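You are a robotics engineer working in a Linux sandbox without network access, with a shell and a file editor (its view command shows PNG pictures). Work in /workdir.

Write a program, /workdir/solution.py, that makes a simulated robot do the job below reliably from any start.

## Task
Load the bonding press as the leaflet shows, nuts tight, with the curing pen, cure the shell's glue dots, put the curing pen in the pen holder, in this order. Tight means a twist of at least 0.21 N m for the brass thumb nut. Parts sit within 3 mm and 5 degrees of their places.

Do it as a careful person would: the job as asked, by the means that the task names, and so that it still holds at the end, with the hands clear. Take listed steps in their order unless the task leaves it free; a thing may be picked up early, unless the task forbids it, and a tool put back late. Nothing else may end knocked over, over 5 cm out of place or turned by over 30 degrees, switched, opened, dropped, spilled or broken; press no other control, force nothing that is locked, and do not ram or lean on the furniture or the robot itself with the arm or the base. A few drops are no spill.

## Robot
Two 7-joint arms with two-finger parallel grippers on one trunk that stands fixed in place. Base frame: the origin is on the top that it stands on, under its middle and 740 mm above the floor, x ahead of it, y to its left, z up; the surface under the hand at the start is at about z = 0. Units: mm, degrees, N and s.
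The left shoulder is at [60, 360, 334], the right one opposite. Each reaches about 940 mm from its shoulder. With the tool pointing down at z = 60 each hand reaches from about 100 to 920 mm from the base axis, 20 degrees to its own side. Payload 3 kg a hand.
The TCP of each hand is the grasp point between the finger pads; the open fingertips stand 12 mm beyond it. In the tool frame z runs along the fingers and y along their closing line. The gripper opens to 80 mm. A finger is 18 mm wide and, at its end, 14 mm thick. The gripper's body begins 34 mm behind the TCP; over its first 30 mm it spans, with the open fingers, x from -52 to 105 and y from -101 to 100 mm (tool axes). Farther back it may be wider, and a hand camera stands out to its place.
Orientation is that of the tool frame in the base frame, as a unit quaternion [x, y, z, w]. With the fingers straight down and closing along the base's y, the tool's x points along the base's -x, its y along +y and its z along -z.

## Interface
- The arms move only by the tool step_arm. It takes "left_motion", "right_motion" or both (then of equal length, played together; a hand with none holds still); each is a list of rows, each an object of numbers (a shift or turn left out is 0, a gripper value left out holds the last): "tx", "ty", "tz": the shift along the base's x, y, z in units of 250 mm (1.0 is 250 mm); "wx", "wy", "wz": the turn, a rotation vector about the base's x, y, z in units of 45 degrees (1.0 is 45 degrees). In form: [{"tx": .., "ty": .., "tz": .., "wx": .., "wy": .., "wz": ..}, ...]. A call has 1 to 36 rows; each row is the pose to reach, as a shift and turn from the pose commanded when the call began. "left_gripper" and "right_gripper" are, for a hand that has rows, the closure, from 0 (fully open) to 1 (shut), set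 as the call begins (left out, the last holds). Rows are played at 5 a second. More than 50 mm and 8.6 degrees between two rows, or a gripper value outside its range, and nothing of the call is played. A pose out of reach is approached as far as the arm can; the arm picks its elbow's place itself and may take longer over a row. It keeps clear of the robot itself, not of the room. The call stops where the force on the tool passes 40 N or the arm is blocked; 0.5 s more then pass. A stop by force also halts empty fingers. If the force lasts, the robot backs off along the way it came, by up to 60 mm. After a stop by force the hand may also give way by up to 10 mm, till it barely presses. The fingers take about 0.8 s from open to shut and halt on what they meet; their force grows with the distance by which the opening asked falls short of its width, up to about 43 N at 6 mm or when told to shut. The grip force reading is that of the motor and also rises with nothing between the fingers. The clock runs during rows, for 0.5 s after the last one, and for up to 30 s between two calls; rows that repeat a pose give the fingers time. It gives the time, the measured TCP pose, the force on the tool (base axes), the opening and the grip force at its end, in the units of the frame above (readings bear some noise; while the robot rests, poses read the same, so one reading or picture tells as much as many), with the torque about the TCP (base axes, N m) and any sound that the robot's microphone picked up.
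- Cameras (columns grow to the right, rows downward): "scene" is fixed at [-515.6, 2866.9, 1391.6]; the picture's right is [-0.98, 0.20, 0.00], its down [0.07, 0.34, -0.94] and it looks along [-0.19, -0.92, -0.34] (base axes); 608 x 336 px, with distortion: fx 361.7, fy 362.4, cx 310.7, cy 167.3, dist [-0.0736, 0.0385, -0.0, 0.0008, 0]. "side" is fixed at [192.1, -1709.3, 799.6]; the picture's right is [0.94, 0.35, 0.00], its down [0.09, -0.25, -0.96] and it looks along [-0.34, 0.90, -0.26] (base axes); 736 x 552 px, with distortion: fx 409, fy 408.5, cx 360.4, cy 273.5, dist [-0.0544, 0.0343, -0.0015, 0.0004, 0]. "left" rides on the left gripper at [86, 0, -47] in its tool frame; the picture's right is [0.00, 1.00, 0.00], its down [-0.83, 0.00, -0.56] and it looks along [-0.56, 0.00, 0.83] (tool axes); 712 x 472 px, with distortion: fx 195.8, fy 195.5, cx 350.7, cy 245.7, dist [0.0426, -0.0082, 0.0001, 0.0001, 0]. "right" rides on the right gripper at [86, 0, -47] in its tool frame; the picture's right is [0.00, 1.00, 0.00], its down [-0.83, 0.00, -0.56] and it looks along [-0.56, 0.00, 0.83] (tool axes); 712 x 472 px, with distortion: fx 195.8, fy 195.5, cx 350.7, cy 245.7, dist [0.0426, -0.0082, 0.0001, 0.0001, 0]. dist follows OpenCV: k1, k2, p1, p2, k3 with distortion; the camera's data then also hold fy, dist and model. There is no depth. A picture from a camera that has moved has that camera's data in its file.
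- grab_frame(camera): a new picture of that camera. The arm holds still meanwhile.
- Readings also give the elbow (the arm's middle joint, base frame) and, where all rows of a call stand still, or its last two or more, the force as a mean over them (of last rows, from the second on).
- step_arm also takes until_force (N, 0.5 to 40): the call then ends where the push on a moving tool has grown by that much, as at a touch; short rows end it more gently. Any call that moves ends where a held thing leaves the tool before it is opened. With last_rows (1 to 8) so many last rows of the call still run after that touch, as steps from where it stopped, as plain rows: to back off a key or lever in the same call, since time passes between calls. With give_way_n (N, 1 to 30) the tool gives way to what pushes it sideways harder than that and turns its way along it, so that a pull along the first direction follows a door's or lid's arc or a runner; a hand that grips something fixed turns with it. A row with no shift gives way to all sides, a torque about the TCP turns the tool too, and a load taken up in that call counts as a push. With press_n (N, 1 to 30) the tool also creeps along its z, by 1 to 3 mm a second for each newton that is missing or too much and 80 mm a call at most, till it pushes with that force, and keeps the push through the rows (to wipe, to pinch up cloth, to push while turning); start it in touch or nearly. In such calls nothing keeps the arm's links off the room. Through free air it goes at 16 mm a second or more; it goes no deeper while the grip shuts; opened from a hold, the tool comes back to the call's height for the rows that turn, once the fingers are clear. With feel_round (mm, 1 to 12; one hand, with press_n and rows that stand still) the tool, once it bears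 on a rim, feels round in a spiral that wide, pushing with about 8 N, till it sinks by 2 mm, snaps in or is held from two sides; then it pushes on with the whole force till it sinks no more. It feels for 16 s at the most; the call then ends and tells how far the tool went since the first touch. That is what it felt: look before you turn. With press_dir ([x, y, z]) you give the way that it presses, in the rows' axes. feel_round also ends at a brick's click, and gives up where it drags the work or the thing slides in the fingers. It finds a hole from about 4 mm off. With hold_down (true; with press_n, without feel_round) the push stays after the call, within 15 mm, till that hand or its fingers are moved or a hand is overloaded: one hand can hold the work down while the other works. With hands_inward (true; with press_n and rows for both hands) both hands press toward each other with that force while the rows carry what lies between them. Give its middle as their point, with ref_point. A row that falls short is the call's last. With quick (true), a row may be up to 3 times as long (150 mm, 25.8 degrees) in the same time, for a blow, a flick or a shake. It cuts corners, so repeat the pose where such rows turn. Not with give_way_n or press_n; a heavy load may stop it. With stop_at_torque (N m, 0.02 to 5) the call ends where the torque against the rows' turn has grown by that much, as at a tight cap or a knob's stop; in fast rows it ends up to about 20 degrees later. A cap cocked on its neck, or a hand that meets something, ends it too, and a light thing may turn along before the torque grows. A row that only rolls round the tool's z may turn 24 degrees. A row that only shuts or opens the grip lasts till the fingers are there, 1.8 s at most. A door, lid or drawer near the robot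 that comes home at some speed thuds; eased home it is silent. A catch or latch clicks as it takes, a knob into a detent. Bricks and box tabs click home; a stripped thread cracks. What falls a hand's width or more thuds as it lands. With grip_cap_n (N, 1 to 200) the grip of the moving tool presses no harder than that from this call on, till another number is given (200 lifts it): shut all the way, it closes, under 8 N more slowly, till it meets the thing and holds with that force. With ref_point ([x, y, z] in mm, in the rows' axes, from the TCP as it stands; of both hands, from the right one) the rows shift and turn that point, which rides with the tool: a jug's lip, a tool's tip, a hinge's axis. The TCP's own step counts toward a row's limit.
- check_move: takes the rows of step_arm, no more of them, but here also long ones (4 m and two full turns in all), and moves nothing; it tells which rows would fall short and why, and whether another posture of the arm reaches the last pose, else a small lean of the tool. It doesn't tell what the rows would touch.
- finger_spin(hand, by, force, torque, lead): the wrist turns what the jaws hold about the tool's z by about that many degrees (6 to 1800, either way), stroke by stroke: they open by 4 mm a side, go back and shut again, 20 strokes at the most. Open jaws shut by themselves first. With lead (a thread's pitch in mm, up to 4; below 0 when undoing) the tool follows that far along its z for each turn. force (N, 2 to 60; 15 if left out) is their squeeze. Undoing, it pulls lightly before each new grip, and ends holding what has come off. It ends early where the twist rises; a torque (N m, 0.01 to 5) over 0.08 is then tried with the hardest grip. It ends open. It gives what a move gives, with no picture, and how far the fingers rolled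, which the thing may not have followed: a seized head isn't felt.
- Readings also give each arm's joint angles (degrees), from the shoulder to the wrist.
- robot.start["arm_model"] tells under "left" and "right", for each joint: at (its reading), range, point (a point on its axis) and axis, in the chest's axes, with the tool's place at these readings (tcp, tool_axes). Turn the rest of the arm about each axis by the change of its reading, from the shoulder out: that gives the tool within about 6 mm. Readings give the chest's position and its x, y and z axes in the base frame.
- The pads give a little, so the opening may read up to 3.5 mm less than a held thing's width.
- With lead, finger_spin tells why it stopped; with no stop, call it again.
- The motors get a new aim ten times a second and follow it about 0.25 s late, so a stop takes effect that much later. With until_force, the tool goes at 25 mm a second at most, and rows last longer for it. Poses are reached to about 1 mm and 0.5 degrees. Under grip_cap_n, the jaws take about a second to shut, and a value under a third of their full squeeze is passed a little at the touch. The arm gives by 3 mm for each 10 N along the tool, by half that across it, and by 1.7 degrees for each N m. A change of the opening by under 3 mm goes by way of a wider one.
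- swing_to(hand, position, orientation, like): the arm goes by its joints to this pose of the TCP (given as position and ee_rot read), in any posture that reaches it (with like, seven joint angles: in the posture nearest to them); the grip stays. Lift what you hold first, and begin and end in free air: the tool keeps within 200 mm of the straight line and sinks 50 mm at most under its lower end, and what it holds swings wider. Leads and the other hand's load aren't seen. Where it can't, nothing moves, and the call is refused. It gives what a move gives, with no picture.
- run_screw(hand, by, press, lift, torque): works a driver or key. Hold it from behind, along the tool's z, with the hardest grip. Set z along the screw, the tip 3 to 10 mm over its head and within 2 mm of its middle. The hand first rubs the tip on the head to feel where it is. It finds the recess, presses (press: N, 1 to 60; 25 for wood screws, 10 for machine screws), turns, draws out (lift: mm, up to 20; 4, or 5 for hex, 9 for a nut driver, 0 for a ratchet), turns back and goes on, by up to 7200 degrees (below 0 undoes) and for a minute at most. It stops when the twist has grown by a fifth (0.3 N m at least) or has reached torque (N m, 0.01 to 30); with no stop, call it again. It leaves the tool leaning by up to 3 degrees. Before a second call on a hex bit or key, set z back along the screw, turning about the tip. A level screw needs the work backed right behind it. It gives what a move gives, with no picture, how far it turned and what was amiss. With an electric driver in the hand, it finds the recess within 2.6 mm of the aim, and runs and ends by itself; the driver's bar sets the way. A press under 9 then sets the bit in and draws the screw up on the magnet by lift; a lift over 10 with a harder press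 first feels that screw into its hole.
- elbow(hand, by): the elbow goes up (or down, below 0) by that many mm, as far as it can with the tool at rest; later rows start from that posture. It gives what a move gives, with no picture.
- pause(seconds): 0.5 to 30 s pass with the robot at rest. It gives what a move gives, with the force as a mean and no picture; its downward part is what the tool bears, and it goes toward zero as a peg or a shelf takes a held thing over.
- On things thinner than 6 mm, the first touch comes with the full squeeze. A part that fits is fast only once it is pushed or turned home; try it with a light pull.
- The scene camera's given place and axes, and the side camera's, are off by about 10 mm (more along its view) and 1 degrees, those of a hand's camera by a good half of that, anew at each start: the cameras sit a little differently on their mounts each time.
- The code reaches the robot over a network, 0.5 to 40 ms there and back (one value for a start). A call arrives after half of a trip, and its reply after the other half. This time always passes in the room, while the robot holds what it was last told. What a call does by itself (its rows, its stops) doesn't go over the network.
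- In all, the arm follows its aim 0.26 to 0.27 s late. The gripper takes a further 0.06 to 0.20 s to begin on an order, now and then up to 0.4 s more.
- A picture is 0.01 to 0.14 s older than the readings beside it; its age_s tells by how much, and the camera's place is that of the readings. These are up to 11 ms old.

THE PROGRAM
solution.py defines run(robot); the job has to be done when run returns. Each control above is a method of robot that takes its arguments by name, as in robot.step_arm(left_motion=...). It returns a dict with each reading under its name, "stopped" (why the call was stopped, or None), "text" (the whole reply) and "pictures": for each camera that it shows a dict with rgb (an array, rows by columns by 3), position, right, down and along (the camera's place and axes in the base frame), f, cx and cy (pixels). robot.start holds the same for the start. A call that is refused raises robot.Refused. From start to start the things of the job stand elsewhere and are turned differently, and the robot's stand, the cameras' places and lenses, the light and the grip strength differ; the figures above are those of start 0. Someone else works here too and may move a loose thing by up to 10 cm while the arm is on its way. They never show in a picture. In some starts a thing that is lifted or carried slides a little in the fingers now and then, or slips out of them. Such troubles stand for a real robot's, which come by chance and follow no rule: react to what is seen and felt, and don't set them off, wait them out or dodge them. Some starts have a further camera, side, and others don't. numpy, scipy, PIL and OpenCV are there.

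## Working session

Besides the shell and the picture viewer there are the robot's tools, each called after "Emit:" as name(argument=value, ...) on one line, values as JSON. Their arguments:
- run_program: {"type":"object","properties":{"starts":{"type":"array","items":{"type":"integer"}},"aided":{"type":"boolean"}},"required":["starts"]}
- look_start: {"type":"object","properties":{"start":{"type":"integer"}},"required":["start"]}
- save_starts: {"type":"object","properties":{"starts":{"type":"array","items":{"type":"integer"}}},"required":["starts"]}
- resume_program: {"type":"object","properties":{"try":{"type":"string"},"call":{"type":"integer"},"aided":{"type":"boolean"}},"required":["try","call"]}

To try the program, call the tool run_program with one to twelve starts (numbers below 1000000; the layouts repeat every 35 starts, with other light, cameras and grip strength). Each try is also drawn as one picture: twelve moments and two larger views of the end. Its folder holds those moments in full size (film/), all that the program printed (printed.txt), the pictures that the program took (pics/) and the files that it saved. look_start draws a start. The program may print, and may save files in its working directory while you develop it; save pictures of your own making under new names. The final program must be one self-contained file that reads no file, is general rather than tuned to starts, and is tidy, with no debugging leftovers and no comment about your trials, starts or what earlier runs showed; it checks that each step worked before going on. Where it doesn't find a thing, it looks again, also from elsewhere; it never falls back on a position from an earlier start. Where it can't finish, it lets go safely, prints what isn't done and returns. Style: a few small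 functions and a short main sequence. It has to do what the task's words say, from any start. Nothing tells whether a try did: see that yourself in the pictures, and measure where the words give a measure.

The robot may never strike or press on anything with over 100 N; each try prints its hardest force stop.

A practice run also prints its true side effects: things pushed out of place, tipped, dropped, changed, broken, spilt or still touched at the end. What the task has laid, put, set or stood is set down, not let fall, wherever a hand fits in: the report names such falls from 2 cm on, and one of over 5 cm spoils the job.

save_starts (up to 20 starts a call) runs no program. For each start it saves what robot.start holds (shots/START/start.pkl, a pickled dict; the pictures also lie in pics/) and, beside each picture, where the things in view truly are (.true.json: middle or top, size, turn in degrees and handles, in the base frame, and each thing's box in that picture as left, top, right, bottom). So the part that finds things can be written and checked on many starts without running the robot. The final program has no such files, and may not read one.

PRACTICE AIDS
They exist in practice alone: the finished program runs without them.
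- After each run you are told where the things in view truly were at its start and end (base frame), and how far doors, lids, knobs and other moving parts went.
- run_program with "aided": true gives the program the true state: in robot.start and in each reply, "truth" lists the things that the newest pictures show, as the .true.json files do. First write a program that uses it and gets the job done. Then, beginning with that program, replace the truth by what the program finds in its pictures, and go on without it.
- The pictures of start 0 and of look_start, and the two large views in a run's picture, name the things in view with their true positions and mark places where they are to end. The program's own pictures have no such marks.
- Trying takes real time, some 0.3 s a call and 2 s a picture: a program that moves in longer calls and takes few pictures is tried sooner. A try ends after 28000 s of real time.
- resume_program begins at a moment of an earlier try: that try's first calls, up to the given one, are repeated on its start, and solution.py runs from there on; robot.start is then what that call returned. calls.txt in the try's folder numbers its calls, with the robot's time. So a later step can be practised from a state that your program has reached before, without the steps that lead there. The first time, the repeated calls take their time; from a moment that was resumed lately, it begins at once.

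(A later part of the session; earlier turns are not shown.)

```bash
cd /workdir && for d in runs/028*; do tail -n1 $d/log.txt; done; ./lg 028_start1 "load locating" | grep -v "choose"
```

```text
 1180 END 970
  858 END 826
   83 load pin
   83   -> [l w30 (407.7,36.5,24.0 y-165 l10)->(238.9,86.8,78.0 y-120 l10)] 
  120    find_near pin [407.7  36.5   0. ]
  133      -> [<pin [408.   36.6   0. ] s0.91 m0.84>] 
  133      -> [] 
  133      -> [] 
  133      -> [] 
  133      -> [] 
  133      -> [] 
  133      -> [] 
  133      -> [] 
  133      -> [] 
  133      -> [] 
  133    !! recheck the pin is not where it was
  133   !! take the pin is not where it was
  133  !! load the pin is not where it was
  133 load pin
  133   -> [l w30 (408.0,36.6,24.0 y-165 l10)->(238.9,86.8,78.0 y-120 l10)] 
  142    ->  <pin [408.   36.6   0. ] s0.91 m0.84>TRUE[407.0, 36.0, 16.0] y-37.0 t0 z[0.0, 31.0]
  156   ->  width 13.0
  159    ->  #27 w13.0 held [-4.8  0.  23.5] centre [238.3  86.2 108.6] TRUE[238.0, 85.0, 109.0] y9.0 t0 z[93.0, 124.0]
  166   STOP l (239.5,87.5,86.5 y-120 l10) F [-0.4, 0.0, 0.1] 4 :  
  166    ->  #28 w13.0 held [-4.8  0.  23.5] centre [239.3  86.9  78. ] TRUE[239.0, 87.0, 78.0] y9.0 t0 z[62.0, 93.0]
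  172   STOP l (238.5,86.8,77.9 y-119 l10) F [0.9, 0.0, 0.2] 5  sank
  172   -> True (238.5,86.8,77.9 y-119 l10) F[0.9, 0.0, 0.2]
  175   -> <pin [239.   86.3  54. ] s0.93 m0.00> off [ 0.1 -0.5  0. ] TRUE[238.0, 86.0, 70.0] y9.0 t0 z[54.0, 85.0]
  185   -> [r w30 (322.6,180.0,24.0 y90 l10)->(238.8,14.8,78.0 y120 l10)] 
  197    ->  <pin [322.2 180.2   0. ] s0.86 m0.89>TRUE[322.0, 180.0, 16.0] y-106.0 t0 z[0.0, 31.0]
  209   ->  width 13.0
  211    ->  #31 w13.0 held [-5.4 -0.  29.8] centre [238.6  16.  103.4] TRUE[239.0, 15.0, 109.0] y-77.0 t1 z[94.0, 125.0]
  218   STOP r (238.7,14.5,86.7 y120 l10) F [-0.2, 0.5, -0.4] 6 :  
  218   -> True (238.7,14.5,86.7 y120 l10) F[-0.2, 0.5, -0.4]
  221   -> <pin [238.5  14.   54. ] s0.98 m0.00> off [-0.4 -0.8  0. ] TRUE[239.0, 14.0, 70.0] y-76.0 t0 z[54.0, 85.0]
  221   -> [r w30 (354.4,214.6,24.0 y105 l10)->(311.8,14.7,78.0 y60 l10)] 
  227    find_near pin [354.4 214.6   0. ]
  251      -> [<pin [354.1 215.1   0. ] s0.91 m0.89>] 
  251      -> [<pin [325.2  33.7  64. ] s0.26 m0.49>] 
  251      -> [] 
  251      -> [] 
  251      -> [] 
  251      -> [] 
  251      -> [<pin [223.2 -20.6  64. ] y97.7 s0.55 m2.68>] 
  251      -> [] 
  251      -> [] 
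  251      -> [] 
  251    !! recheck the pin is not where it was
  251   !! take the pin is not where it was
  251  !! load the pin is not where it was
  251 load pin
  251   -> [l w30 (354.1,215.1,24.0 y-75 l10)->(311.9,86.7,78.0 y-60 l10)] 
  259    ->  <pin [354.2 214.7   0. ] s0.91 m0.89>TRUE[354.0, 215.0, 16.0] y-32.0 t0 z[0.0, 31.0]
  273   ->  width 13.0
  275    ->  #38 w13.0 held [-4.1  0.  24.5] centre [314.6  85.8 110.6] TRUE[314.0, 86.0, 111.0] y-18.0 t0 z[95.0, 126.0]
  281   STOP l (311.3,86.6,78.6 y-60 l10) F [-0.1, -0.4, 0.3] 7 :  
  281   -> True (311.3,86.6,78.6 y-60 l10) F[-0.1, -0.4, 0.3]
  284   -> <pin [311.3  87.2  54. ] s0.98 m0.00> off [-0.6  0.5  0. ] TRUE[311.0, 87.0, 70.0] y-18.0 t0 z[54.0, 85.0]
  284   -> [l w30 (335.7,-148.0,24.0 y-105 l10)->(311.8,14.7,78.0 y0 l10)] 
  290    ->  <pin [ 335.7 -147.9    0. ] s0.73 m0.80>TRUE[335.0, -148.0, 16.0] y178.0 t0 z[0.0, 31.0]
  300   ->  width 13.1
  305    ->  #41 w13.1 held [-4.2  0.  23.7] centre [312.3  14.  110.4] TRUE[312.0, 14.0, 110.0] y-77.0 t1 z[95.0, 126.0]
  311   STOP l (312.2,14.7,86.4 y0 l10) F [-0.3, 0.0, 0.2] 4 :  
  311    ->  #42 w13.1 held [-4.4  0.  25.1] centre [312.3  14.7  76.4] TRUE[312.0, 15.0, 78.0] y-77.0 t0 z[62.0, 93.0]
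  318   STOP l (311.5,13.4,78.3 y0 l10) F [-0.4, 2.0, 0.8] 5  sank
  318   -> True (311.5,13.4,78.3 y0 l10) F[-0.4, 2.0, 0.8]
  321   -> <pin [311.6  14.5  54. ] s0.99 m0.00> off [-0.2 -0.2  0. ] TRUE[311.0, 14.0, 70.0] y-77.0 t0 z[54.0, 85.0]
  321 load shell
  321   -> [l w76 (254.6,514.9,16.0 y31 l20)->(275.4,50.7,80.0 y-90 l20)] 
  327    ->  <shell [254.5 514.6   0. ] y30.5 s0.87 m0.82>TRUE[254.0, 514.0, 7.0] y31.0 t0 z[0.0, 13.0]
  341   ->  width 57.5
  346    ->  #45 w57.5 held [-5.9  0.  15. ] centre [274.9  50.5 115.2] TRUE[275.0, 51.0, 115.0] y-90.0 t0 z[109.0, 122.0]
  352   STOP l (275.2,50.1,97.3 y-90 l20) F [0.7, -0.9, 0.1] 5 :  
  352    ->  #46 w57.5 held [-5.9  0.  15. ] centre [275.2  49.7  87.7] TRUE[275.0, 51.0, 88.0] y-90.0 t1 z[81.0, 95.0]
  371   -> True (275.0,50.3,79.9 y-89 l21) F[-3.1, -6.5, 4.8]
  375   -> <shell [275.6  49.6  64. ] y89.3 s0.80 m0.00> off [ 0.2 -1.1  0. ] TRUE[275.0, 50.0, 71.0] y-91.0 t0 z[64.0, 77.0]
  375 load display
  375   -> [l w44 (419.5,154.9,16.0 y-178 l0)->(275.4,50.7,83.0 y-90 l-0)] 
  379    ->  <display [419.  154.5   0. ] y2.5 s0.55 m0.71>TRUE[419.0, 154.0, 5.0] y2.0 t0 z[0.0, 9.0]
  393   ->  width 24.7
  397    ->  #49 w24.7 held [ 0.2  0.  16.2] centre [275.9  50.7 105.2] TRUE[276.0, 51.0, 105.0] y90.0 t0 z[100.0, 110.0]
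  403   -> True (274.5,50.4,89.6 y-90 l0) F[-0.1, -0.3, 0.7]
  407   -> <display [275.9  47.1  63.4] y89.2 t2.6 s0.56 m0.00> off [ 0.5 -3.6 -3.6] TRUE[276.0, 49.0, 72.0] y89.0 t0 z[67.0, 76.0]
  417   -> <display [276.4  50.2  66.5] y89.0 t1.8 s0.63 m0.00> off [ 1.1 -0.6 -0.5] TRUE[276.0, 49.0, 72.0] y89.0 t0 z[67.0, 76.0]
  417 load glass
  417   -> [l w76 (440.1,351.1,27.7 y-81 l0)->(274.9,50.7,89.8 y-90 l-0)] 
  423    ->  <glass [440.5 351.2  14.9] y99.4 t1.9 s0.48 m0.55>TRUE[440.0, 351.0, 16.0] y-81.0 t0 z[14.0, 18.0]
  434   ->  width 57.0
  438    ->  #55 w57.0 held [ 0.1  0.  12.6] centre [275.   53.4 114.5] TRUE[275.0, 53.0, 113.0] y-90.0 t1 z[111.0, 116.0]
  445   STOP l (274.5,50.7,90.7 y-90 l0) F [-0.6, -0.9, 1.0] 6 :  
  445   -> True (274.5,50.7,90.7 y-90 l0) F[-0.6, -0.9, 1.0]
  448   -> <glass [274.9  50.7  77. ] y89.8 s0.34 m0.00> off [-0.5  0.   0. ] TRUE[275.0, 51.0, 79.0] y-90.0 t0 z[77.0, 81.0]
  448 load pressure plate
  448   -> [l w52 (137.0,-142.1,38.0 y-129 l0)->(275.4,50.7,119.0 y-90 l-0)] 
  451    ->  <plate [ 137.5 -143.     0. ] y110.7 s0.37 m0.57>TRUE[137.0, -143.0, 23.0] y-69.0 t0 z[0.0, 45.0]
  466   ->  width 31.5
  469    ->  #58 w31.5 held [ 0.1  0.  38.1] centre [274.   50.2 153. ] TRUE[274.0, 50.0, 153.0] y-90.0 t0 z[130.0, 175.0]
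  472   STOP l (276.1,51.1,140.7 y-150 l0) F [0.2, -0.2, -4.7] 6 :  
  472    ->  #59 w31.5 held [ 0.1  0.  38.1] centre [276.2  51.1 125.1] TRUE[276.0, 51.0, 125.0] y-90.0 t0 z[102.0, 148.0]
  477   STOP l (275.6,51.0,119.4 y-151 l1) F [0.5, -0.5, -2.7] 5  sank
  477   -> True (275.6,51.0,119.4 y-151 l1) F[0.5, -0.5, -2.7]
  480   -> <plate [275.4  50.6  81. ] y90.5 s0.71 m0.00> off [ 0.  -0.1  0. ] TRUE[275.0, 51.0, 103.0] y-90.0 t0 z[81.0, 126.0]
  480 start_nut
  480   -> [l w46 (471.2,-0.3,16.0 y-30 l0)->(275.3,-27.3,122.0 y-120 l-0)] 
  486    ->  <nut [471.2  -0.    0. ] s0.77 m0.68>TRUE[471.0, -1.0, 7.0] y-20.0 t0 z[0.0, 14.0]
  500   ->  width 26.5
  504    ->  #62 w26.5 held [-0.9  0.  15.5] centre [275.3 -27.8 148.9] TRUE[275.0, -28.0, 149.0] y-109.0 t0 z[142.0, 156.0]
  511   STOP l (275.6,-26.9,122.0 y-120 l0) F [-0.8, 0.5, 0.2] 5 :  
  511   -> True (275.6,-26.9,122.0 y-120 l0) F[-0.8, 0.5, 0.2]
  511  spin left 540
  552   ->  (274.9,-28.2,119.6 y-120 l-1) rolled 540.0 w41.8
  555   ->  [[275.3 -27.3 104.2] 0.53]TRUE[275.0, -28.0, 112.0] y74.0 t0 z[105.0, 119.0]
  555 turn_nut 0
  555   -> [l w46 (275.3,-27.3,120.2 y-105 l0)->(275.3,-27.3,120.2 y-120 l-0)] 
  566  spin left 1296.00
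  633   ->  (275.0,-28.3,119.2 y64 l-0) rolled 1090.0 w42.6
  636   ->  [[275.3 -27.3 100.1] 0.67]TRUE[275.0, -28.0, 108.0] y79.0 t0 z[101.0, 115.0]
  636 start_nut
  640   STOP l (441.3,143.0,382.2 y63 l-0) F [0.1, 0.0, 0.7]  left hand out of reach, approached as far as the arm can: row 12 (row 12: joint 2, 7 at its end (1 is at the
  640   -> [r w46 (407.6,-184.0,16.0 y60 l0)->(275.4,128.7,122.0 y120 l-0)] 
  645    ->  <nut [ 408.5 -184.1    0. ] s0.82 m0.78>TRUE[408.0, -184.0, 7.0] y-163.0 t0 z[0.0, 14.0]
  659   ->  width 26.4
  663    ->  #66 w26.4 held [-0.2  0.  15.2] centre [275.7 130.2 146.9] TRUE[276.0, 130.0, 147.0] y-103.0 t0 z[140.0, 154.0]
  669   STOP r (275.4,129.1,126.2 y120 l0) F [0.9, 0.9, 1.5] 3 :  
  669    ->  #67 w26.4 held [-0.2  0.  15.2] centre [275.3 129.1 118. ] TRUE[276.0, 129.0, 118.0] y-103.0 t0 z[111.0, 125.0]
  674   STOP r (274.8,128.5,121.5 y120 l0) F [0.2, -0.2, 1.6] 5  sank
  674   -> True (274.8,128.5,121.5 y120 l0) F[0.2, -0.2, 1.6]
  674  spin right 540
  706   ->  (274.9,128.4,119.8 y-60 l0) rolled 540.0 w41.8
  709   ->  [[275.4 128.7 104.2] 0.72]TRUE[275.0, 128.0, 112.0] y76.0 t0 z[105.0, 119.0]
  709 turn_nut 1 0.30
  709   -> [r w46 (275.4,128.7,120.2 y105 l0)->(275.4,128.7,120.2 y120 l-0)] 
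  728  spin right 1080
  796   ->  (276.1,128.0,115.5 y-66 l0) rolled 1070.0 w42.9
  796  spin right 1080
  864   ->  (275.2,127.3,112.7 y-67 l1) rolled 900.0 w41.8
  864  spin right 1080
  924   ->  (276.0,128.2,113.3 y-68 l1) rolled 720.0 w42.4
  928   ->  [[275.4 128.7  97.6] 0.67]TRUE[275.0, 128.0, 105.0] y59.0 t0 z[98.0, 112.0]
  928 turn_nut 0 0.30
  928   -> [r w46 (275.3,-27.3,116.1 y105 l0)->(275.3,-27.3,116.1 y90 l-0)] 
  946  spin right 1080
  988   STOP r (275.3,-27.8,116.6 y29 l-0) F [-0.5, -0.7, -0.4] the twist at the wrist rose to the torque asked for 
  988   ->  (275.3,-27.8,116.6 y29 l-0) rolled 234.0 w42.4
  991   ->  [[275.3 -27.3 100.5] 0.60]TRUE[275.0, -28.0, 107.0] y-46.0 t0 z[100.0, 114.0]
  991 turn_nut 1 0.30
  991   -> [r w46 (275.4,128.7,113.6 y105 l0)->(275.4,128.7,113.6 y120 l-0)] 
 1003  spin right 1080
 1048   STOP r (275.1,128.1,112.6 y131 l0) F [0.5, -0.3, -0.2] the twist at the wrist rose to the torque asked for 
 1048   ->  (275.1,128.1,112.6 y131 l0) rolled 329.0 w41.6
 1051   ->  [[275.4 128.7  98. ] 0.47]TRUE[275.0, 128.0, 105.0] y59.0 t0 z[98.0, 112.0]
 1051 cure
 1051  amber_dots
 1055   -> [] 
 1055  load curing pen
 1058   STOP r (303.0,69.5,381.1 y83 l11) F [-6.8, 4.6, 0.1] 8 : the force on the tool passed its limit at 55 N (the readings are from after the stop) (hand on the other 
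 1058   -> [r w40 (390.2,-319.4,117.0 y0 l0)->(256.4,95.8,219.7 y120 l-0)] 
 1060   STOP r (315.6,45.6,380.7 y78 l10) F [1.4, -0.7, 0.0] 4 : the force on the tool passed its limit at 43 N (the readings are from after the stop) (hand on the other 
 1060   !! take the right hand could not get to [ 390. -319.  217.]
 1060  !! cure the right hand could not get to [ 390. -319.  217.]
 1060 cure
 1060  amber_dots
 1062   STOP r (292.7,87.0,378.2 y92 l8) F [0.0, -0.7, 0.5] 5 : the force on the tool passed its limit at 40 N (the readings are from after the stop) (hand on the other a
 1065   -> [] 
 1065  load curing pen
 1068   STOP r (329.7,57.7,377.3 y59 l11) F [0.4, -1.0, 0.2] 8 : the force on the tool passed its limit at 52 N (the readings are from after the stop) (hand on the other 
 1068   -> [r w40 (390.2,-319.4,117.0 y0 l0)->(256.4,95.8,219.7 y120 l-0)] 
 1072    ->  <pen [ 390.6 -319.5    6. ] s0.79 m0.00>TRUE[390.0, -320.0, 67.0] y-90.0 t0 z[6.0, 128.0]
 1086   ->  width 17.3
 1091   ->  #77 w17.3 held [ -0.4   0.  108.4] centre [258.3  96.5 241. ] TRUE[259.0, 96.0, 239.0] y30.0 t0 z[178.0, 300.0]
 1106   ->  #79 w17.3 held [ -0.4   0.  108.4] centre [293.2  96.2 240.3] TRUE[294.0, 95.0, 239.0] y30.0 t0 z[178.0, 300.0]
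 1122   ->  #81 w17.3 held [ -0.4   0.  113.3] centre [296.3   4.3 235.7] TRUE[297.0, 4.0, 239.0] y30.0 t0 z[178.0, 300.0]
 1136   ->  #83 w17.3 held [ -0.4   0.  113.3] centre [256.9   6.3 237.7] TRUE[258.0, 6.0, 241.0] y30.0 t0 z[180.0, 302.0]
 1155    ->  #85 w17.3 held [ -0.4   0.  113.3] centre [ 390.4 -320.9  136.7] TRUE[389.0, -321.0, 140.0] y-90.0 t0 z[79.0, 201.0]
 1166   STOP r (390.9,-318.7,116.1 y-0 l0) F [0.2, 0.3, 0.3] 25 :  
 1166   -> True (390.9,-318.7,116.1 y-0 l0) F[0.2, 0.3, 0.3]
 1169   -> <pen [ 390.2 -318.8    6. ] s0.73 m0.00> off [0.  0.6 0. ] TRUE[390.0, -319.0, 67.0] y-90.0 t0 z[6.0, 128.0]
 1169  amber_dots
 1177   -> [] 
 1180 STOP r (394.5,-4.9,377.6 y49 l8) F [-0.5, 1.0, -0.5] 10 : the force on the tool passed its limit at 45 N (the readings are from after the stop) (hand on the other a
 1180 END 970
```

```bash
cd /workdir; ls; wc -l src/*.py; cat src/p1_core.py
```

```text
V0.pkl
base.py
cache
cal.pkl
cam.py
corr_r0.npy
dev.py
ed.py
h_collect.py
h_drop.py
h_log.py
h_t.py
lg
lib.py
mk.py
mont.py
old
pics
res.py
runs
shots
solution.py
src
src_bak1
start0
t_hold.py
t_ly.py
t_ly2.py
t_ly3.py
t_pin.py
t_pin2.py
t_pin3.py
t_pin4.py
t_pin5.py
t_sv.out
t_sv.py
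tab.py
v
  257 src/p1_core.py
  237 src/p2_vision.py
  243 src/p3_things.py
  201 src/p4_plan.py
  364 src/p5_work.py
  130 src/p6_job.py
 1432 total
"""Loads the bonding press, tightens its nuts, cures the glue dots and puts the curing pen back.

Lengths are in mm and angles in degrees, in the base frame unless a name says otherwise.
"""
from collections import Counter, namedtuple
from contextlib import suppress
from copy import copy
from dataclasses import dataclass, replace
from functools import lru_cache
from itertools import product

import cv2
import numpy as np
from scipy.ndimage import map_coordinates
from scipy.optimize import least_squares
from scipy.spatial.transform import Rotation as Rot

UP = np.array([0., 0., 1.])
CAMERA = np.array([86., 0., -47.])  # a hand camera's place in its tool frame
HIGH = 315.  # a fingertip height that clears everything on the bench

# Where the hands take pictures of the bench: bearing and distance from the arm's base, and lean.
STATIONS = (45, 330, 20), (18, 480, 15), (0, 330, 20), (-14, 480, 15), (-45, 520, 15), (-40, 330, 20), (-80, 300, 20)
OTHER_STATIONS = (60, 300, 25), (30, 400, 10), (5, 500, 5), (-20, 270, 30), (-30, 470, 5), (-60, 400, 15), (-70, 260, 30)


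class Trouble(Exception):
    """A step that did not work, and may be tried again."""


class GiveUp(Exception):
    """The job can't be finished."""


# ---------------------------------------------------------------- geometry

def wrap(angle, period=360.):
    return (angle + period / 2) % period - period / 2


def turn(yaw):
    return Rot.from_euler('z', yaw, degrees=True)


def heading(yaw):
    return np.array([np.cos(np.radians(yaw)), np.sin(np.radians(yaw)), 0.])


def bearing(vector):
    return np.degrees(np.arctan2(vector[1], vector[0]))


def gap(a, b):
    """Distance between two points, seen from above."""
    return float(np.hypot(a[0] - b[0], a[1] - b[1]))


def at_height(p, z):
    return np.array([p[0], p[1], z], float)


class Pose(namedtuple('Pose', 'p yaw lean')):
    """A hand's pose with level jaws. At yaw 0 its camera is on the robot's side; lean raises the camera."""

    @property
    def rot(self):
        return Rot.from_euler('yz', [180 + self.lean, self.yaw], degrees=True)

    def shifted(self, by):
        return self._replace(p=self.p + by)

    def at_height(self, z):
        return self._replace(p=at_height(self.p, z))


# ---------------------------------------------------------------- the hands

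class Hand:
    """One arm with its gripper and camera."""

    def __init__(self, robot, name):
        self.robot, self.name = robot, name
        self.side = 1 if name == 'left' else -1
        self.base = at_height(robot.start['arm_model'][name]['point'][0], robot.start['chest position'][2])
        self.mount = np.zeros(6)  # how the camera sits off its given place, in its own axes
        self.white = None  # the bench's colour in this camera
        self.held = None  # what it carries, in the tool frame
        self.grip = None  # how that was taken, and what for
        self.parked = False
        self.read(robot.start)

    def read(self, reply):
        self.reply = reply
        self.p = np.array(reply[self.name + '_position'], float)
        self.rot = Rot.from_quat(reply[self.name + '_ee_rot'])
        self.width = reply[self.name + '_grip_width']
        self.stopped = reply['stopped']
        yaw = bearing(self.rot.apply([0, 1, 0])) - 90
        finger = self.rot.apply(UP)
        self.pose = Pose(self.p, yaw, np.degrees(np.arctan2(-finger @ heading(yaw), -finger[2])))

    def polar(self, pose):
        """Bearing, distance, height, wrist roll and lean of a pose, about this arm's own base."""
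        azimuth = bearing(pose.p - self.base)
        return np.array([azimuth, gap(pose.p, self.base), pose.p[2],
                         wrap(pose.yaw - azimuth + 45 * self.side), pose.lean])

    def unpolar(self, azimuth, radius, z, roll, lean):
        return Pose(at_height(self.base + radius * heading(azimuth), z), azimuth + roll - 45 * self.side, lean)

    def slack(self, pose):
        """How far the arm stays from being folded up, stretched or out of wrist roll; below 0 it can't."""
        finger = pose.rot.apply(UP)
        wrist = pose.p - 207 * finger - self.base
        outward = at_height(wrist, 0) - (at_height(wrist, 0) @ finger) * finger
        span = np.linalg.norm(wrist - 88 * outward / np.linalg.norm(outward))
        return min(span - 228, 700 - span, np.hypot(*wrist[:2]) - 200, 2 * (150 - abs(self.polar(pose)[3])))

    def arc(self, start, end):
        """Poses along an arc about the arm's base, pushed outward where the arm would fold up."""
        a, b = self.polar(start), self.polar(end)
        length = np.hypot(np.radians(b[0] - a[0]) * max(a[1], b[1]), np.linalg.norm((b - a)[1:3]))
        count = int(max(length / 40, np.hypot(abs(b[0] - a[0] + b[3] - a[3]), b[4] - a[4]) / 7.5)) + 1
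        poses = []
        for k in range(1, count):
            step = a + (b - a) * k / count
            while step[1] < 400 and abs(step[3]) < 150 and self.slack(self.unpolar(*step)) < 0:
                step[1] += 5
            poses.append(self.unpolar(*step))
        return poses + [end]

    def rows(self, poses):
        keys = 'tx', 'ty', 'tz', 'wx', 'wy', 'wz'
        return [dict(zip(keys, map(float, [*(pose.p - self.p) / 250,
                                           *(pose.rot * self.rot.inv()).as_rotvec(degrees=True) / 45])))
                for pose in poses]

    def call(self, control, **arguments):
        try:
            self.read(control(**arguments))
        except self.robot.Refused as refusal:
            raise Trouble(f'the robot refused a move: {refusal}') from refusal

    def step(self, rows, opening=None, **options):
        if opening is not None:
            options[self.name + '_gripper'] = float(np.clip(1 - opening / 80, 0, 1))
        self.call(self.robot.step_arm, **{self.name + '_motion': rows}, **options)

    def follow(self, poses, speed=42, rest=0, opening=None, **options):
        """Moves through the poses, by at most `speed` mm a row; False where something stopped it."""
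        path, last = [], self.pose
        for pose in poses:
            yaw, lean = wrap(pose.yaw - last.yaw), pose.lean - last.lean
            count = int(max(np.linalg.norm(pose.p - last.p) / speed, np.hypot(yaw, lean) / 7.8)) + 1
            path += [Pose(last.p + (pose.p - last.p) * k, last.yaw + yaw * k, last.lean + lean * k)
                     for k in np.arange(1, count + 1) / count]
            last = pose
        path += [last] * rest
        while path:
            count = min(len(path), 36)
            while sum(abs(wrap(b.yaw - a.yaw)) for a, b in zip(path, path[1:count])) > 150:
                count -= 1
            self.step(self.rows(path[:count]), opening, **options)
            if self.stopped:
                return False
            path = path[count:]
            if path and np.linalg.norm(path[0].p - self.p) > 48:
                return self.follow(path, speed, 0, opening, **options)
        return True

    def error(self, pose):
        return max(np.linalg.norm(pose.p - self.p), 2 * np.degrees((pose.rot * self.rot.inv()).magnitude()))

    def settle(self, pose, within=.5):
        """Corrects the small error that a move leaves."""
        for _ in range(4):
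            if self.error(pose) < within or not self.follow([pose], speed=15, rest=1):
                break
        return self.error(pose) < within + 1.5

    def set_opening(self, opening, **options):
        self.step([{}] * (2 + int(abs(opening - self.width) / 25)), opening, **options)

    def look(self):
        return View(self.robot.grab_frame(camera=self.name)['pictures'][self.name], self)


class View:
    """A hand camera's picture, with the way between its pixels and the room."""

    def __init__(self, picture, hand):
        self.picture, self.hand = picture, hand
        self.rgb = picture['rgb'].astype(np.float32)
        self.given = np.array([picture['right'], picture['down'], picture['along']]).T
        self.lens = hand.p + hand.rot.apply(CAMERA)
        self.maps = {}
        height, width = self.rgb.shape[:2]
        self.open = np.zeros((height, width), bool)  # off the picture's rim and clear of the hand's own fingers
        self.open[3:int(.64 * height), 3:-3] = True
        self.open[3:int(.9 * height), abs(np.arange(width) - picture['cx']) < .9 * hand.width] = True

    def without(self, mask):
        """The view with a part of it painted over in the colours round that part."""
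        view, kept = copy(self), np.float32(~mask)
        paint = cv2.blur(self.rgb * kept[..., None], (25, 25)) / (cv2.blur(kept, (25, 25))[..., None] + 1e-6)
        view.rgb, view.open, view.maps = np.where(mask[..., None], paint, self.rgb), self.open & ~mask, {}
        return view

    @property
    def eye(self):
        return self.lens + self.given @ self.hand.mount[:3]

    @property
    def axes(self):
        return self.given @ cv2.Rodrigues(np.radians(self.hand.mount[3:]))[0]

    def distort(self, x, y):
        k1, k2, p1, p2 = self.picture.get('dist', [0] * 4)[:4]
        r = x * x + y * y
        gain = 1 + (k1 + k2 * r) * r
        return x * gain + 2 * p1 * x * y + p2 * (r + 2 * x * x), y * gain + 2 * p2 * x * y + p1 * (r + 2 * y * y)

    def pixels(self, points):
        x, y, z = np.tensordot(self.axes, points - self.eye, (0, -1))
        depth = np.maximum(z, np.sqrt(x * x + y * y) / 2.4 + 1e-6)
        x, y = self.distort(x / depth, y / depth)
        p = self.picture
        return np.stack([p['cx'] + p['f'] * x, p['cy'] + p.get('fy', p['f']) * y], -1)

    def rays(self, pixels):
        p, pixels = self.picture, np.asarray(pixels, float)
        x, y = u, v = (pixels[..., 0] - p['cx']) / p['f'], (pixels[..., 1] - p['cy']) / p.get('fy', p['f'])
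        for _ in range(8):
            a, b = self.distort(x, y)
            x, y = x + u - a, y + v - b
        return np.stack([x, y, np.ones_like(x)], -1) @ self.axes.T

    def on_plane(self, pixels, z):
        rays = self.rays(pixels)
        return self.eye + rays * ((z - self.eye[2]) / np.minimum(rays[..., 2], -1e-3))[..., None]

    def holds(self, pixels):
        u, v = np.moveaxis(pixels, -1, 0).astype(int)
        return self.open[v.clip(0, self.open.shape[0] - 1), u.clip(0, self.open.shape[1] - 1)]

    def sees(self, points):
        return self.holds(self.pixels(points))

    def remoteness(self, points):
        """Low for what the camera sees from near and from above."""
        return np.sqrt((points - self.eye) ** 2 @ [2.2, 2.2, 1])

    def sample(self, image, points):
        pixels = self.pixels(points).astype(np.float32)
        if pixels.ndim == 3:
            return cv2.remap(image, pixels, None, cv2.INTER_LINEAR, borderMode=cv2.BORDER_REPLICATE)
        return map_coordinates(image, pixels.T[::-1], order=1, mode='nearest')
```

```bash
cd /workdir; cat src/p5*.py
```

```text
# ---------------------------------------------------------------- handling things

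def lies_flat(thing):
    return thing.tilt < 4


class Worker:
    """Both hands, and what they know of the bench."""

    def __init__(self, robot):
        self.robot = robot
        self.hands = [Hand(robot, 'left'), Hand(robot, 'right')]
        self.bench = None
        self.failed = []  # the poses at which the fingers did not get hold of a thing

    # Getting about

    def allows(self, hand, poses):
        """Asks the robot whether the arm can follow the poses without meeting itself."""
        self.clear_way(hand)
        poses = poses if len(poses) <= 36 else [poses[int(k)] for k in np.linspace(0, len(poses) - 1, 36)]
        try:
            return 'every row is in reach' in self.robot.check_move(**{hand.name + '_motion': hand.rows(poses)})['text']
        except self.robot.Refused:
            return False

    def clear_way(self, hand):
        for other in self.hands:
            if other is not hand and not other.parked:
                self.park(other)

    def park(self, hand):
        rest = hand.unpolar(60 * hand.side, 420, 380, 45 * hand.side, 0)
        hand.follow(self.way(hand, rest) or [hand.pose.at_height(380)] + hand.arc(hand.pose.at_height(380), rest))
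        hand.parked = True

    def way(self, hand, pose, opening=None):
        if self.bench is None:
            return hand.arc(hand.pose, pose)
        return route(hand, hand.pose, pose, Room(self.bench), max(opening or 0, hand.width), hand.held)

    def fly(self, hand, pose, opening=None):
        self.clear_way(hand)
        path = self.way(hand, pose, opening)
        hand.parked = False
        if not path or not hand.follow(path, rest=1, opening=opening) or hand.error(pose) > 15:
            raise Trouble(f'the {hand.name} hand could not get to {pose.p.round()}')

    # Looking

    def look_from(self, hand, pose):
        with suppress(Trouble):  # a picture from short of that pose does as well
            self.fly(hand, pose, 80)
        return hand.look()

    def view_of(self, hand, p, height, swing=0, slant=-.2):
        """A picture of a place from that far above it, the hand swung round by about so much; None if out of reach."""
        room = Room(self.bench)
        stances = (25 if slant < 0 else 10, slant), (45, -.2), (10, .2), (0, .6), (0, 1.)
        for (lean, slope), extra in product(stances, (0, 25, -25, 55, -55)):
            pose = Pose(p, bearing(p - hand.base) + swing + extra, lean)
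            pose = pose.shifted(height * (UP - slope * heading(pose.yaw)) - pose.rot.apply(CAMERA))
            if hand.slack(pose) > 0 and room(pose, 80) >= 8:
                path = route(hand, hand.pose, pose, room, 80)
                if path and self.allows(hand, path):
                    return self.look_from(hand, pose)
        return None

    def views_of(self, p, height, swings, slant=-.2):
        """Pictures of a place from several sides, by the hand that is at work if it can."""
        views = []
        for hand in sorted(self.hands, key=lambda hand: gap(p, hand.base) + 300 * hand.parked):
            views += [view for swing in swings[len(views):] if (view := self.view_of(hand, p, height, swing, slant))]
        return views

    def survey(self, stations):
        """Pictures of the whole bench from above."""
        views = []
        for hand in self.hands:
            for azimuth, radius, lean in stations:
                views.append(self.look_from(hand, hand.unpolar(azimuth * hand.side, radius, HIGH, 45 * hand.side, lean)))
            if hand.white is None:
                hand.white = bench_colour([view for view in views if view.hand is hand])
        return views

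    def get_bearings(self):
        """Finds the press, calibrates both cameras on it, and finds everything else."""
        for hand in self.hands:
            hand.follow([hand.pose.at_height(max(hand.p[2], HIGH))])
        views = self.survey(STATIONS)
        p, yaw = find_press(views)
        self.bench = Bench(Thing(PRESS, p, turn(yaw)), self.hands)
        self.bench.low += 130  # nothing else is known yet, so keep above the height of the pen
        close = []
        for hand in self.hands[::-1]:
            close += [view for stance in ((300, 0, -.2), (230, -70, .3), (160, 0, .2), (230, 70, .3))
                      if (view := self.view_of(hand, p + UP * DECK, *stance))]
        p, yaw = calibrate(close + [view for view in views if view.sees(p + UP * DECK) and gap(view.eye, p) < 300], p, yaw)
        self.bench = Bench(Thing(PRESS, p, turn(yaw)), self.hands)
        if not self.bench.take_stock(views):
            views += self.survey(OTHER_STATIONS)
            self.bench = Bench(self.bench.press, self.hands)
            self.bench.take_stock(views)
        if not self.bench.pen_home:
            raise Trouble('the curing pen is not in sight')

    def find(self, kind, views, charts):
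        """Adds to what is known the thing of a kind, fallen or upright, that the views show best."""
        shapes = filter(None, (kind, FALLEN.get(kind)))
        if found := [thing for shape, chart in product(shapes, charts) for thing in self.bench.search(shape, views, chart)]:
            thing = max(found, key=lambda thing: thing.score + .2 * (thing.kind is not kind))
            if thing.kind in (GLASS, LYING_PIN):
                p = at_height(thing.p, 0) if thing.p[2] < DECK / 2 else thing.p
                thing = measure(thing.kind, p, thing.yaw, self.views_of(p, 150, (40, -40)) + views)
            self.bench.things.append(replace(thing, checked=True))

    def find_near(self, kind, p, reach=170):
        """Looks for a thing round where it was, on the bench and on the press."""
        views = self.views_of(at_height(p, 0), 270, (0, 60, -60))
        upright = {shape: standing for standing, shape in FALLEN.items()}.get(kind, kind)
        chart = Chart(at_height(p, 0), (reach, reach), 2)
        if kind is GLASS and views:
            self.bench.note_racks(views, chart)
        self.find(upright, views, [chart] + self.bench.levels())

    def find_again(self, thing, shift=0):
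        self.bench.things.remove(thing)
        self.find_near(thing.kind, thing.p + shift)

    def loose(self, kind):
        """The things of a kind that lie about; looks over the whole bench again if none is known."""
        for stations in OTHER_STATIONS, STATIONS:
            if not self.bench.loose(kind):
                self.find(kind, self.survey(stations), [self.bench.top] + self.bench.levels())
        if not self.bench.loose(kind):
            raise GiveUp(f'no {kind.name} is to be found')
        return self.bench.loose(kind)

    def recheck(self, thing, view):
        """Measures a thing afresh. If it is gone from its place, looks for it and reports the trouble."""
        kind = thing.kind
        p, rot, score = fit(kind.edges, thing.p, thing.rot, [view], kind.moves)
        if score > kind.sure and gap(p, thing.p) < 3.5:
            thing.p, thing.rot = p, rot
        elif not (thing.checked and score > kind.sure / 3):
            self.find_again(thing)
            raise Trouble(f'the {kind.name} is not where it was')
        thing.checked = False

    # Taking and setting down

    def hover(self, room, pose, opening):
        """A pose short of a grip, from which the camera sees the thing."""
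        near = pose.shifted(30 * UP)
        back = near.shifted(-70 * pose.rot.apply(UP))
        return back if room.along(back, near, opening) >= min(4, room(pose, opening)) else near.shifted(70 * UP)

    def has_failed(self, pose):
        return sum(gap(pose.p, other.p) < 4 and abs(wrap(pose.yaw - other.yaw, 180)) < 25 for other in self.failed) > 1

    def choose(self, thing, goals, holds):
        """The best grip that the robot says it can make, or None."""
        room, refusals = Room(self.bench, [thing]), Counter()
        for _, grip in grips(self.hands, thing, goals, holds, room):
            hand, hold, _, take, put, goal = grip
            taking, putting = (hand, round(take.yaw), take.lean), (hand, round(put.yaw), round(put.lean), goal)
            if refusals[taking] or refusals[putting] > 1 or refusals[hand] > 60 or self.has_failed(take):
                continue
            near, lifted, over = take.shifted(30 * UP), take.shifted(thing.kind.drop * UP), put.shifted(goal.kind.drop * UP)
            there = route(hand, hand.pose, self.hover(room, take, hold.wide), room, hold.wide)
            onward = route(hand, lifted, over, room, hold.width, thing.within(take))
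            if not there or not self.allows(hand, there + [near, take]):
                refusals.update([taking, hand])
            elif not onward or not self.allows(hand, there + [near, take, lifted] + onward + [put]):
                refusals.update([putting, hand])
            else:
                return grip
        return None

    def aim(self, hand, goal):
        """The best pose in which the hand can bring what it holds to the goal, or None."""
        for end, planned in (hand.grip.goal, hand.grip.put), (hand.grip.thing, hand.grip.take):
            if goal.kind is end.kind and np.linalg.norm(goal.p - end.p) < 3:
                return pose_for(hand.held, goal, planned.yaw)
        options = puts(hand, hand.held, goal, hand.grip.hold.narrow, Room(self.bench))
        for _, pose in sorted(options, key=lambda option: option[0] + abs(wrap(option[1].yaw - hand.pose.yaw)) / 10):
            path = self.way(hand, pose.shifted(goal.kind.drop * UP))
            if path and self.allows(hand, path + [pose]):
                return pose
        return None

    def bring_over(self, hand, goal):
        if not (pose := self.aim(hand, goal)):
            raise Trouble(f'the {hand.name} hand cannot bring the {goal.kind.name} there')
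        self.fly(hand, pose.shifted(goal.kind.drop * UP))

    def close_on(self, hand, pose, hold):
        """Lowers the open fingers round a thing and shuts them; False, with the hand clear again, if they miss it."""
        hand.follow([pose.shifted(30 * UP), pose.shifted(22 * UP)], speed=25)
        hand.settle(pose.shifted(22 * UP))
        if hand.follow([pose.shifted(1.5 * UP)], speed=5, until_force=6) and hand.settle(pose):
            hand.set_opening(0)
            if -3.5 < hand.width - hold.width < 1.5:
                return True
        self.let_go(hand, hold.wide)
        self.failed.append(pose)
        return False

    def take(self, grip):
        """Looks once more, grips the thing and lifts it."""
        hand, hold, thing, planned = grip[:4]
        self.fly(hand, self.hover(Room(self.bench, [thing]), planned, hold.wide), hold.wide)
        yaw = thing.yaw
        self.recheck(thing, hand.look())
        pose = hold.pose(thing, planned.yaw + wrap(thing.yaw - yaw, 180) * bool(hold.turns), planned.lean)
        if not self.close_on(hand, pose, hold):
            self.find_again(thing)
            raise Trouble(f'the fingers did not get hold of the {thing.kind.name}')
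        if hold.turns:  # the jaws have turned it into line with them
            thing.rot = turn(thing.yaw - wrap(thing.yaw - hand.pose.yaw, 90))
        hand.held, hand.grip = thing.within(hand), grip
        hand.held.p[1] = 0
        self.bench.things.remove(thing)
        hand.follow([pose.shifted(thing.kind.drop * UP)], speed=8)
        self.check_width(hand)

    def let_go(self, hand, opening):
        hand.set_opening(opening)
        hand.held = None
        hand.follow([hand.pose.shifted(12 * UP)], speed=6)
        hand.follow([hand.pose.shifted(45 * UP)], speed=25)

    def has_lost(self, hand):
        return hand.width < hand.grip.hold.width - 4.5 or 'left the' in (hand.stopped or '')

    def check_width(self, hand):
        if self.has_lost(hand):
            raise Trouble(f'the {hand.held.kind.name} slipped out of the fingers')

    def check_hold(self, hand):
        """Measures how far a held thing has slid down in the fingers."""
        self.check_width(hand)
        load, kind = hand.held.out_of(hand), hand.held.kind
        if kind not in FALLEN.values():
            places = [load.p - slip * UP for slip in (0, 4, 8)]
            p, _, score = best_fit(kind.close or kind.edges, places, [load.rot], [hand.look()], RISE, 1.)
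            if score > kind.sure / 2 and abs(p[2] - load.p[2]) > 1.3:
                hand.held = replace(load, p=p).within(hand)

    def is_down(self, hand, goal):
        def low_enough():
            return hand.held.out_of(hand).taken_as(goal.kind).p[2] < goal.p[2] + goal.kind.play

        self.check_width(hand)
        if not low_enough():
            self.check_hold(hand)
        return low_enough()

    def lower(self, hand, goal):
        """Lowers a held thing till it bears; where it lands on a rim, feels for the way in."""
        self.check_hold(hand)
        pose = pose_for(hand.held, goal, hand.pose.yaw)
        start = pose.shifted((goal.kind.entry if goal.placed else 8) * UP)
        hand.follow([start], speed=12)
        hand.settle(start, .35)
        end = pose.at_height(max(pose.p[2] - 6, RIM_CLEAR if goal.kind is DISPLAY and goal.placed else 0))
        hand.follow([end], speed=2.5, until_force=4)
        if self.is_down(hand, goal):
            return True
        if goal.placed:
            hand.step([{}] * 5, press_n=10, feel_round=4, press_dir=[0, 0, -1])
        return self.is_down(hand, goal)

    def carry(self, hand, goal):
        """Takes a held thing to its goal and lowers it there."""
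        self.bring_over(hand, goal)
        height = hand.p[2]
        for _ in range(3):
            if self.lower(hand, goal):
                return
            hand.follow([hand.pose.at_height(height)], speed=10)
        raise Trouble(f'the {goal.kind.name} would not go into its place')

    def set_down(self, hand, goal):
        self.carry(hand, goal)
        self.let_go(hand, hand.grip.hold.narrow)
        self.bench.things.append(goal)

    def put_back(self, hand):
        """Sets a held thing down where it came from; the pen goes into its holder."""
        self.set_down(hand, self.bench.seats(PEN)[0] if hand.held.kind is PEN else hand.grip.thing)

    def slide(self, thing, shift):
        """Bears on a thing with the fingertips and slides it; False where no hand can."""
        room = Room(self.bench, [thing, *(self.bench.placed(thing.kind) if thing.placed else [])])
        for hand, opening, pose in touches(self.hands, thing, shift, room)[:40]:
            near, hover = pose.shifted(25 * UP), self.hover(room, pose, opening)
            there = route(hand, hand.pose, hover, room, opening)
            if there and self.allows(hand, there + [near, pose, pose.shifted(shift / 2), pose.shifted(shift)]):
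                self.fly(hand, hover, opening)
                if not thing.placed:
                    self.recheck(thing, hand.look())
                hand.follow([near], speed=25)
                hand.settle(near, 1.)
                hand.follow([pose.shifted(-12 * UP)], speed=3, until_force=2)
                steps = int(np.linalg.norm(shift) / 4) + 1
                for count in np.diff([*range(0, steps, 33), steps]):
                    path = [hand.pose.shifted(shift * max(k, 0) / steps) for k in range(-2, count + 1)]
                    hand.step(hand.rows(path), press_n=11, press_dir=[0, 0, -1])
                hand.follow([hand.pose.shifted(40 * UP)], speed=12)
                return True
        return False

    def stopovers(self, thing, goals):
        """Places from which a thing is easily taken on to one of the goals, the best first."""
        room, spots = Room(self.bench, [thing]), free_spots(self.bench, thing)
        prices = {spot: price for spot in spots for price, _ in grips(self.hands, spot, goals, HOLDS[spot.kind][:1], room)[:1]}
        return sorted(prices, key=prices.get)[:8]

    def bring_out(self, thing, goals):
        """Moves a thing that can't be taken straight to its place to where it can."""
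        holds = HOLDS[thing.kind] + SPARE_HOLDS.get(thing.kind, [])
        if grip := lies_flat(thing) and self.choose(thing, self.stopovers(thing, goals), holds):
            self.take(grip)
            return self.set_down(grip.hand, grip.goal)
        if thing.kind not in FALLEN and thing.p[2] < DECK / 2:
            for shift in slides(self.bench, self.hands, thing)[:6]:
                if self.slide(thing, shift):
                    return self.find_again(thing, shift * .7)
        raise GiveUp(f'no hand can get at the {thing.kind.name}')

    def pick_for(self, goals):
        """Takes up a thing of the goals' kind, in a grip that will do for one of them."""
        kind = goals[0].kind
        for _ in range(4):
            thing = min(self.loose(kind), key=lambda thing: (thing.kind is kind, gap(thing.p, self.bench.press.p)))
            if grip := lies_flat(thing) and self.choose(thing, goals, HOLDS[thing.kind]):
                self.take(grip)
                return grip
            self.bring_out(thing, goals)
        raise GiveUp(f'the {kind.name} stays out of reach')

    def recover(self):
        """Puts back what a hand still holds, or looks for what it has lost."""
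        for hand in self.hands:
            if hand.held and self.has_lost(hand):
                kind, p, hand.held = hand.held.kind, hand.p, None
                hand.follow([hand.pose.shifted(40 * UP)], speed=15)
                self.find_near(kind, p)
            elif hand.held:
                self.put_back(hand)

    def finish(self):
        """Lets go of anything that is still held, and takes the hands out of the way."""
        for hand in self.hands:
            with suppress(Trouble):
                if hand.held and not self.has_lost(hand):
                    self.put_back(hand)
            with suppress(Trouble):
                if hand.held:
                    hand.follow([hand.pose.at_height(0)], speed=5, until_force=3)
                    self.let_go(hand, hand.grip.hold.narrow)
                if not hand.parked:
                    self.park(hand)
```

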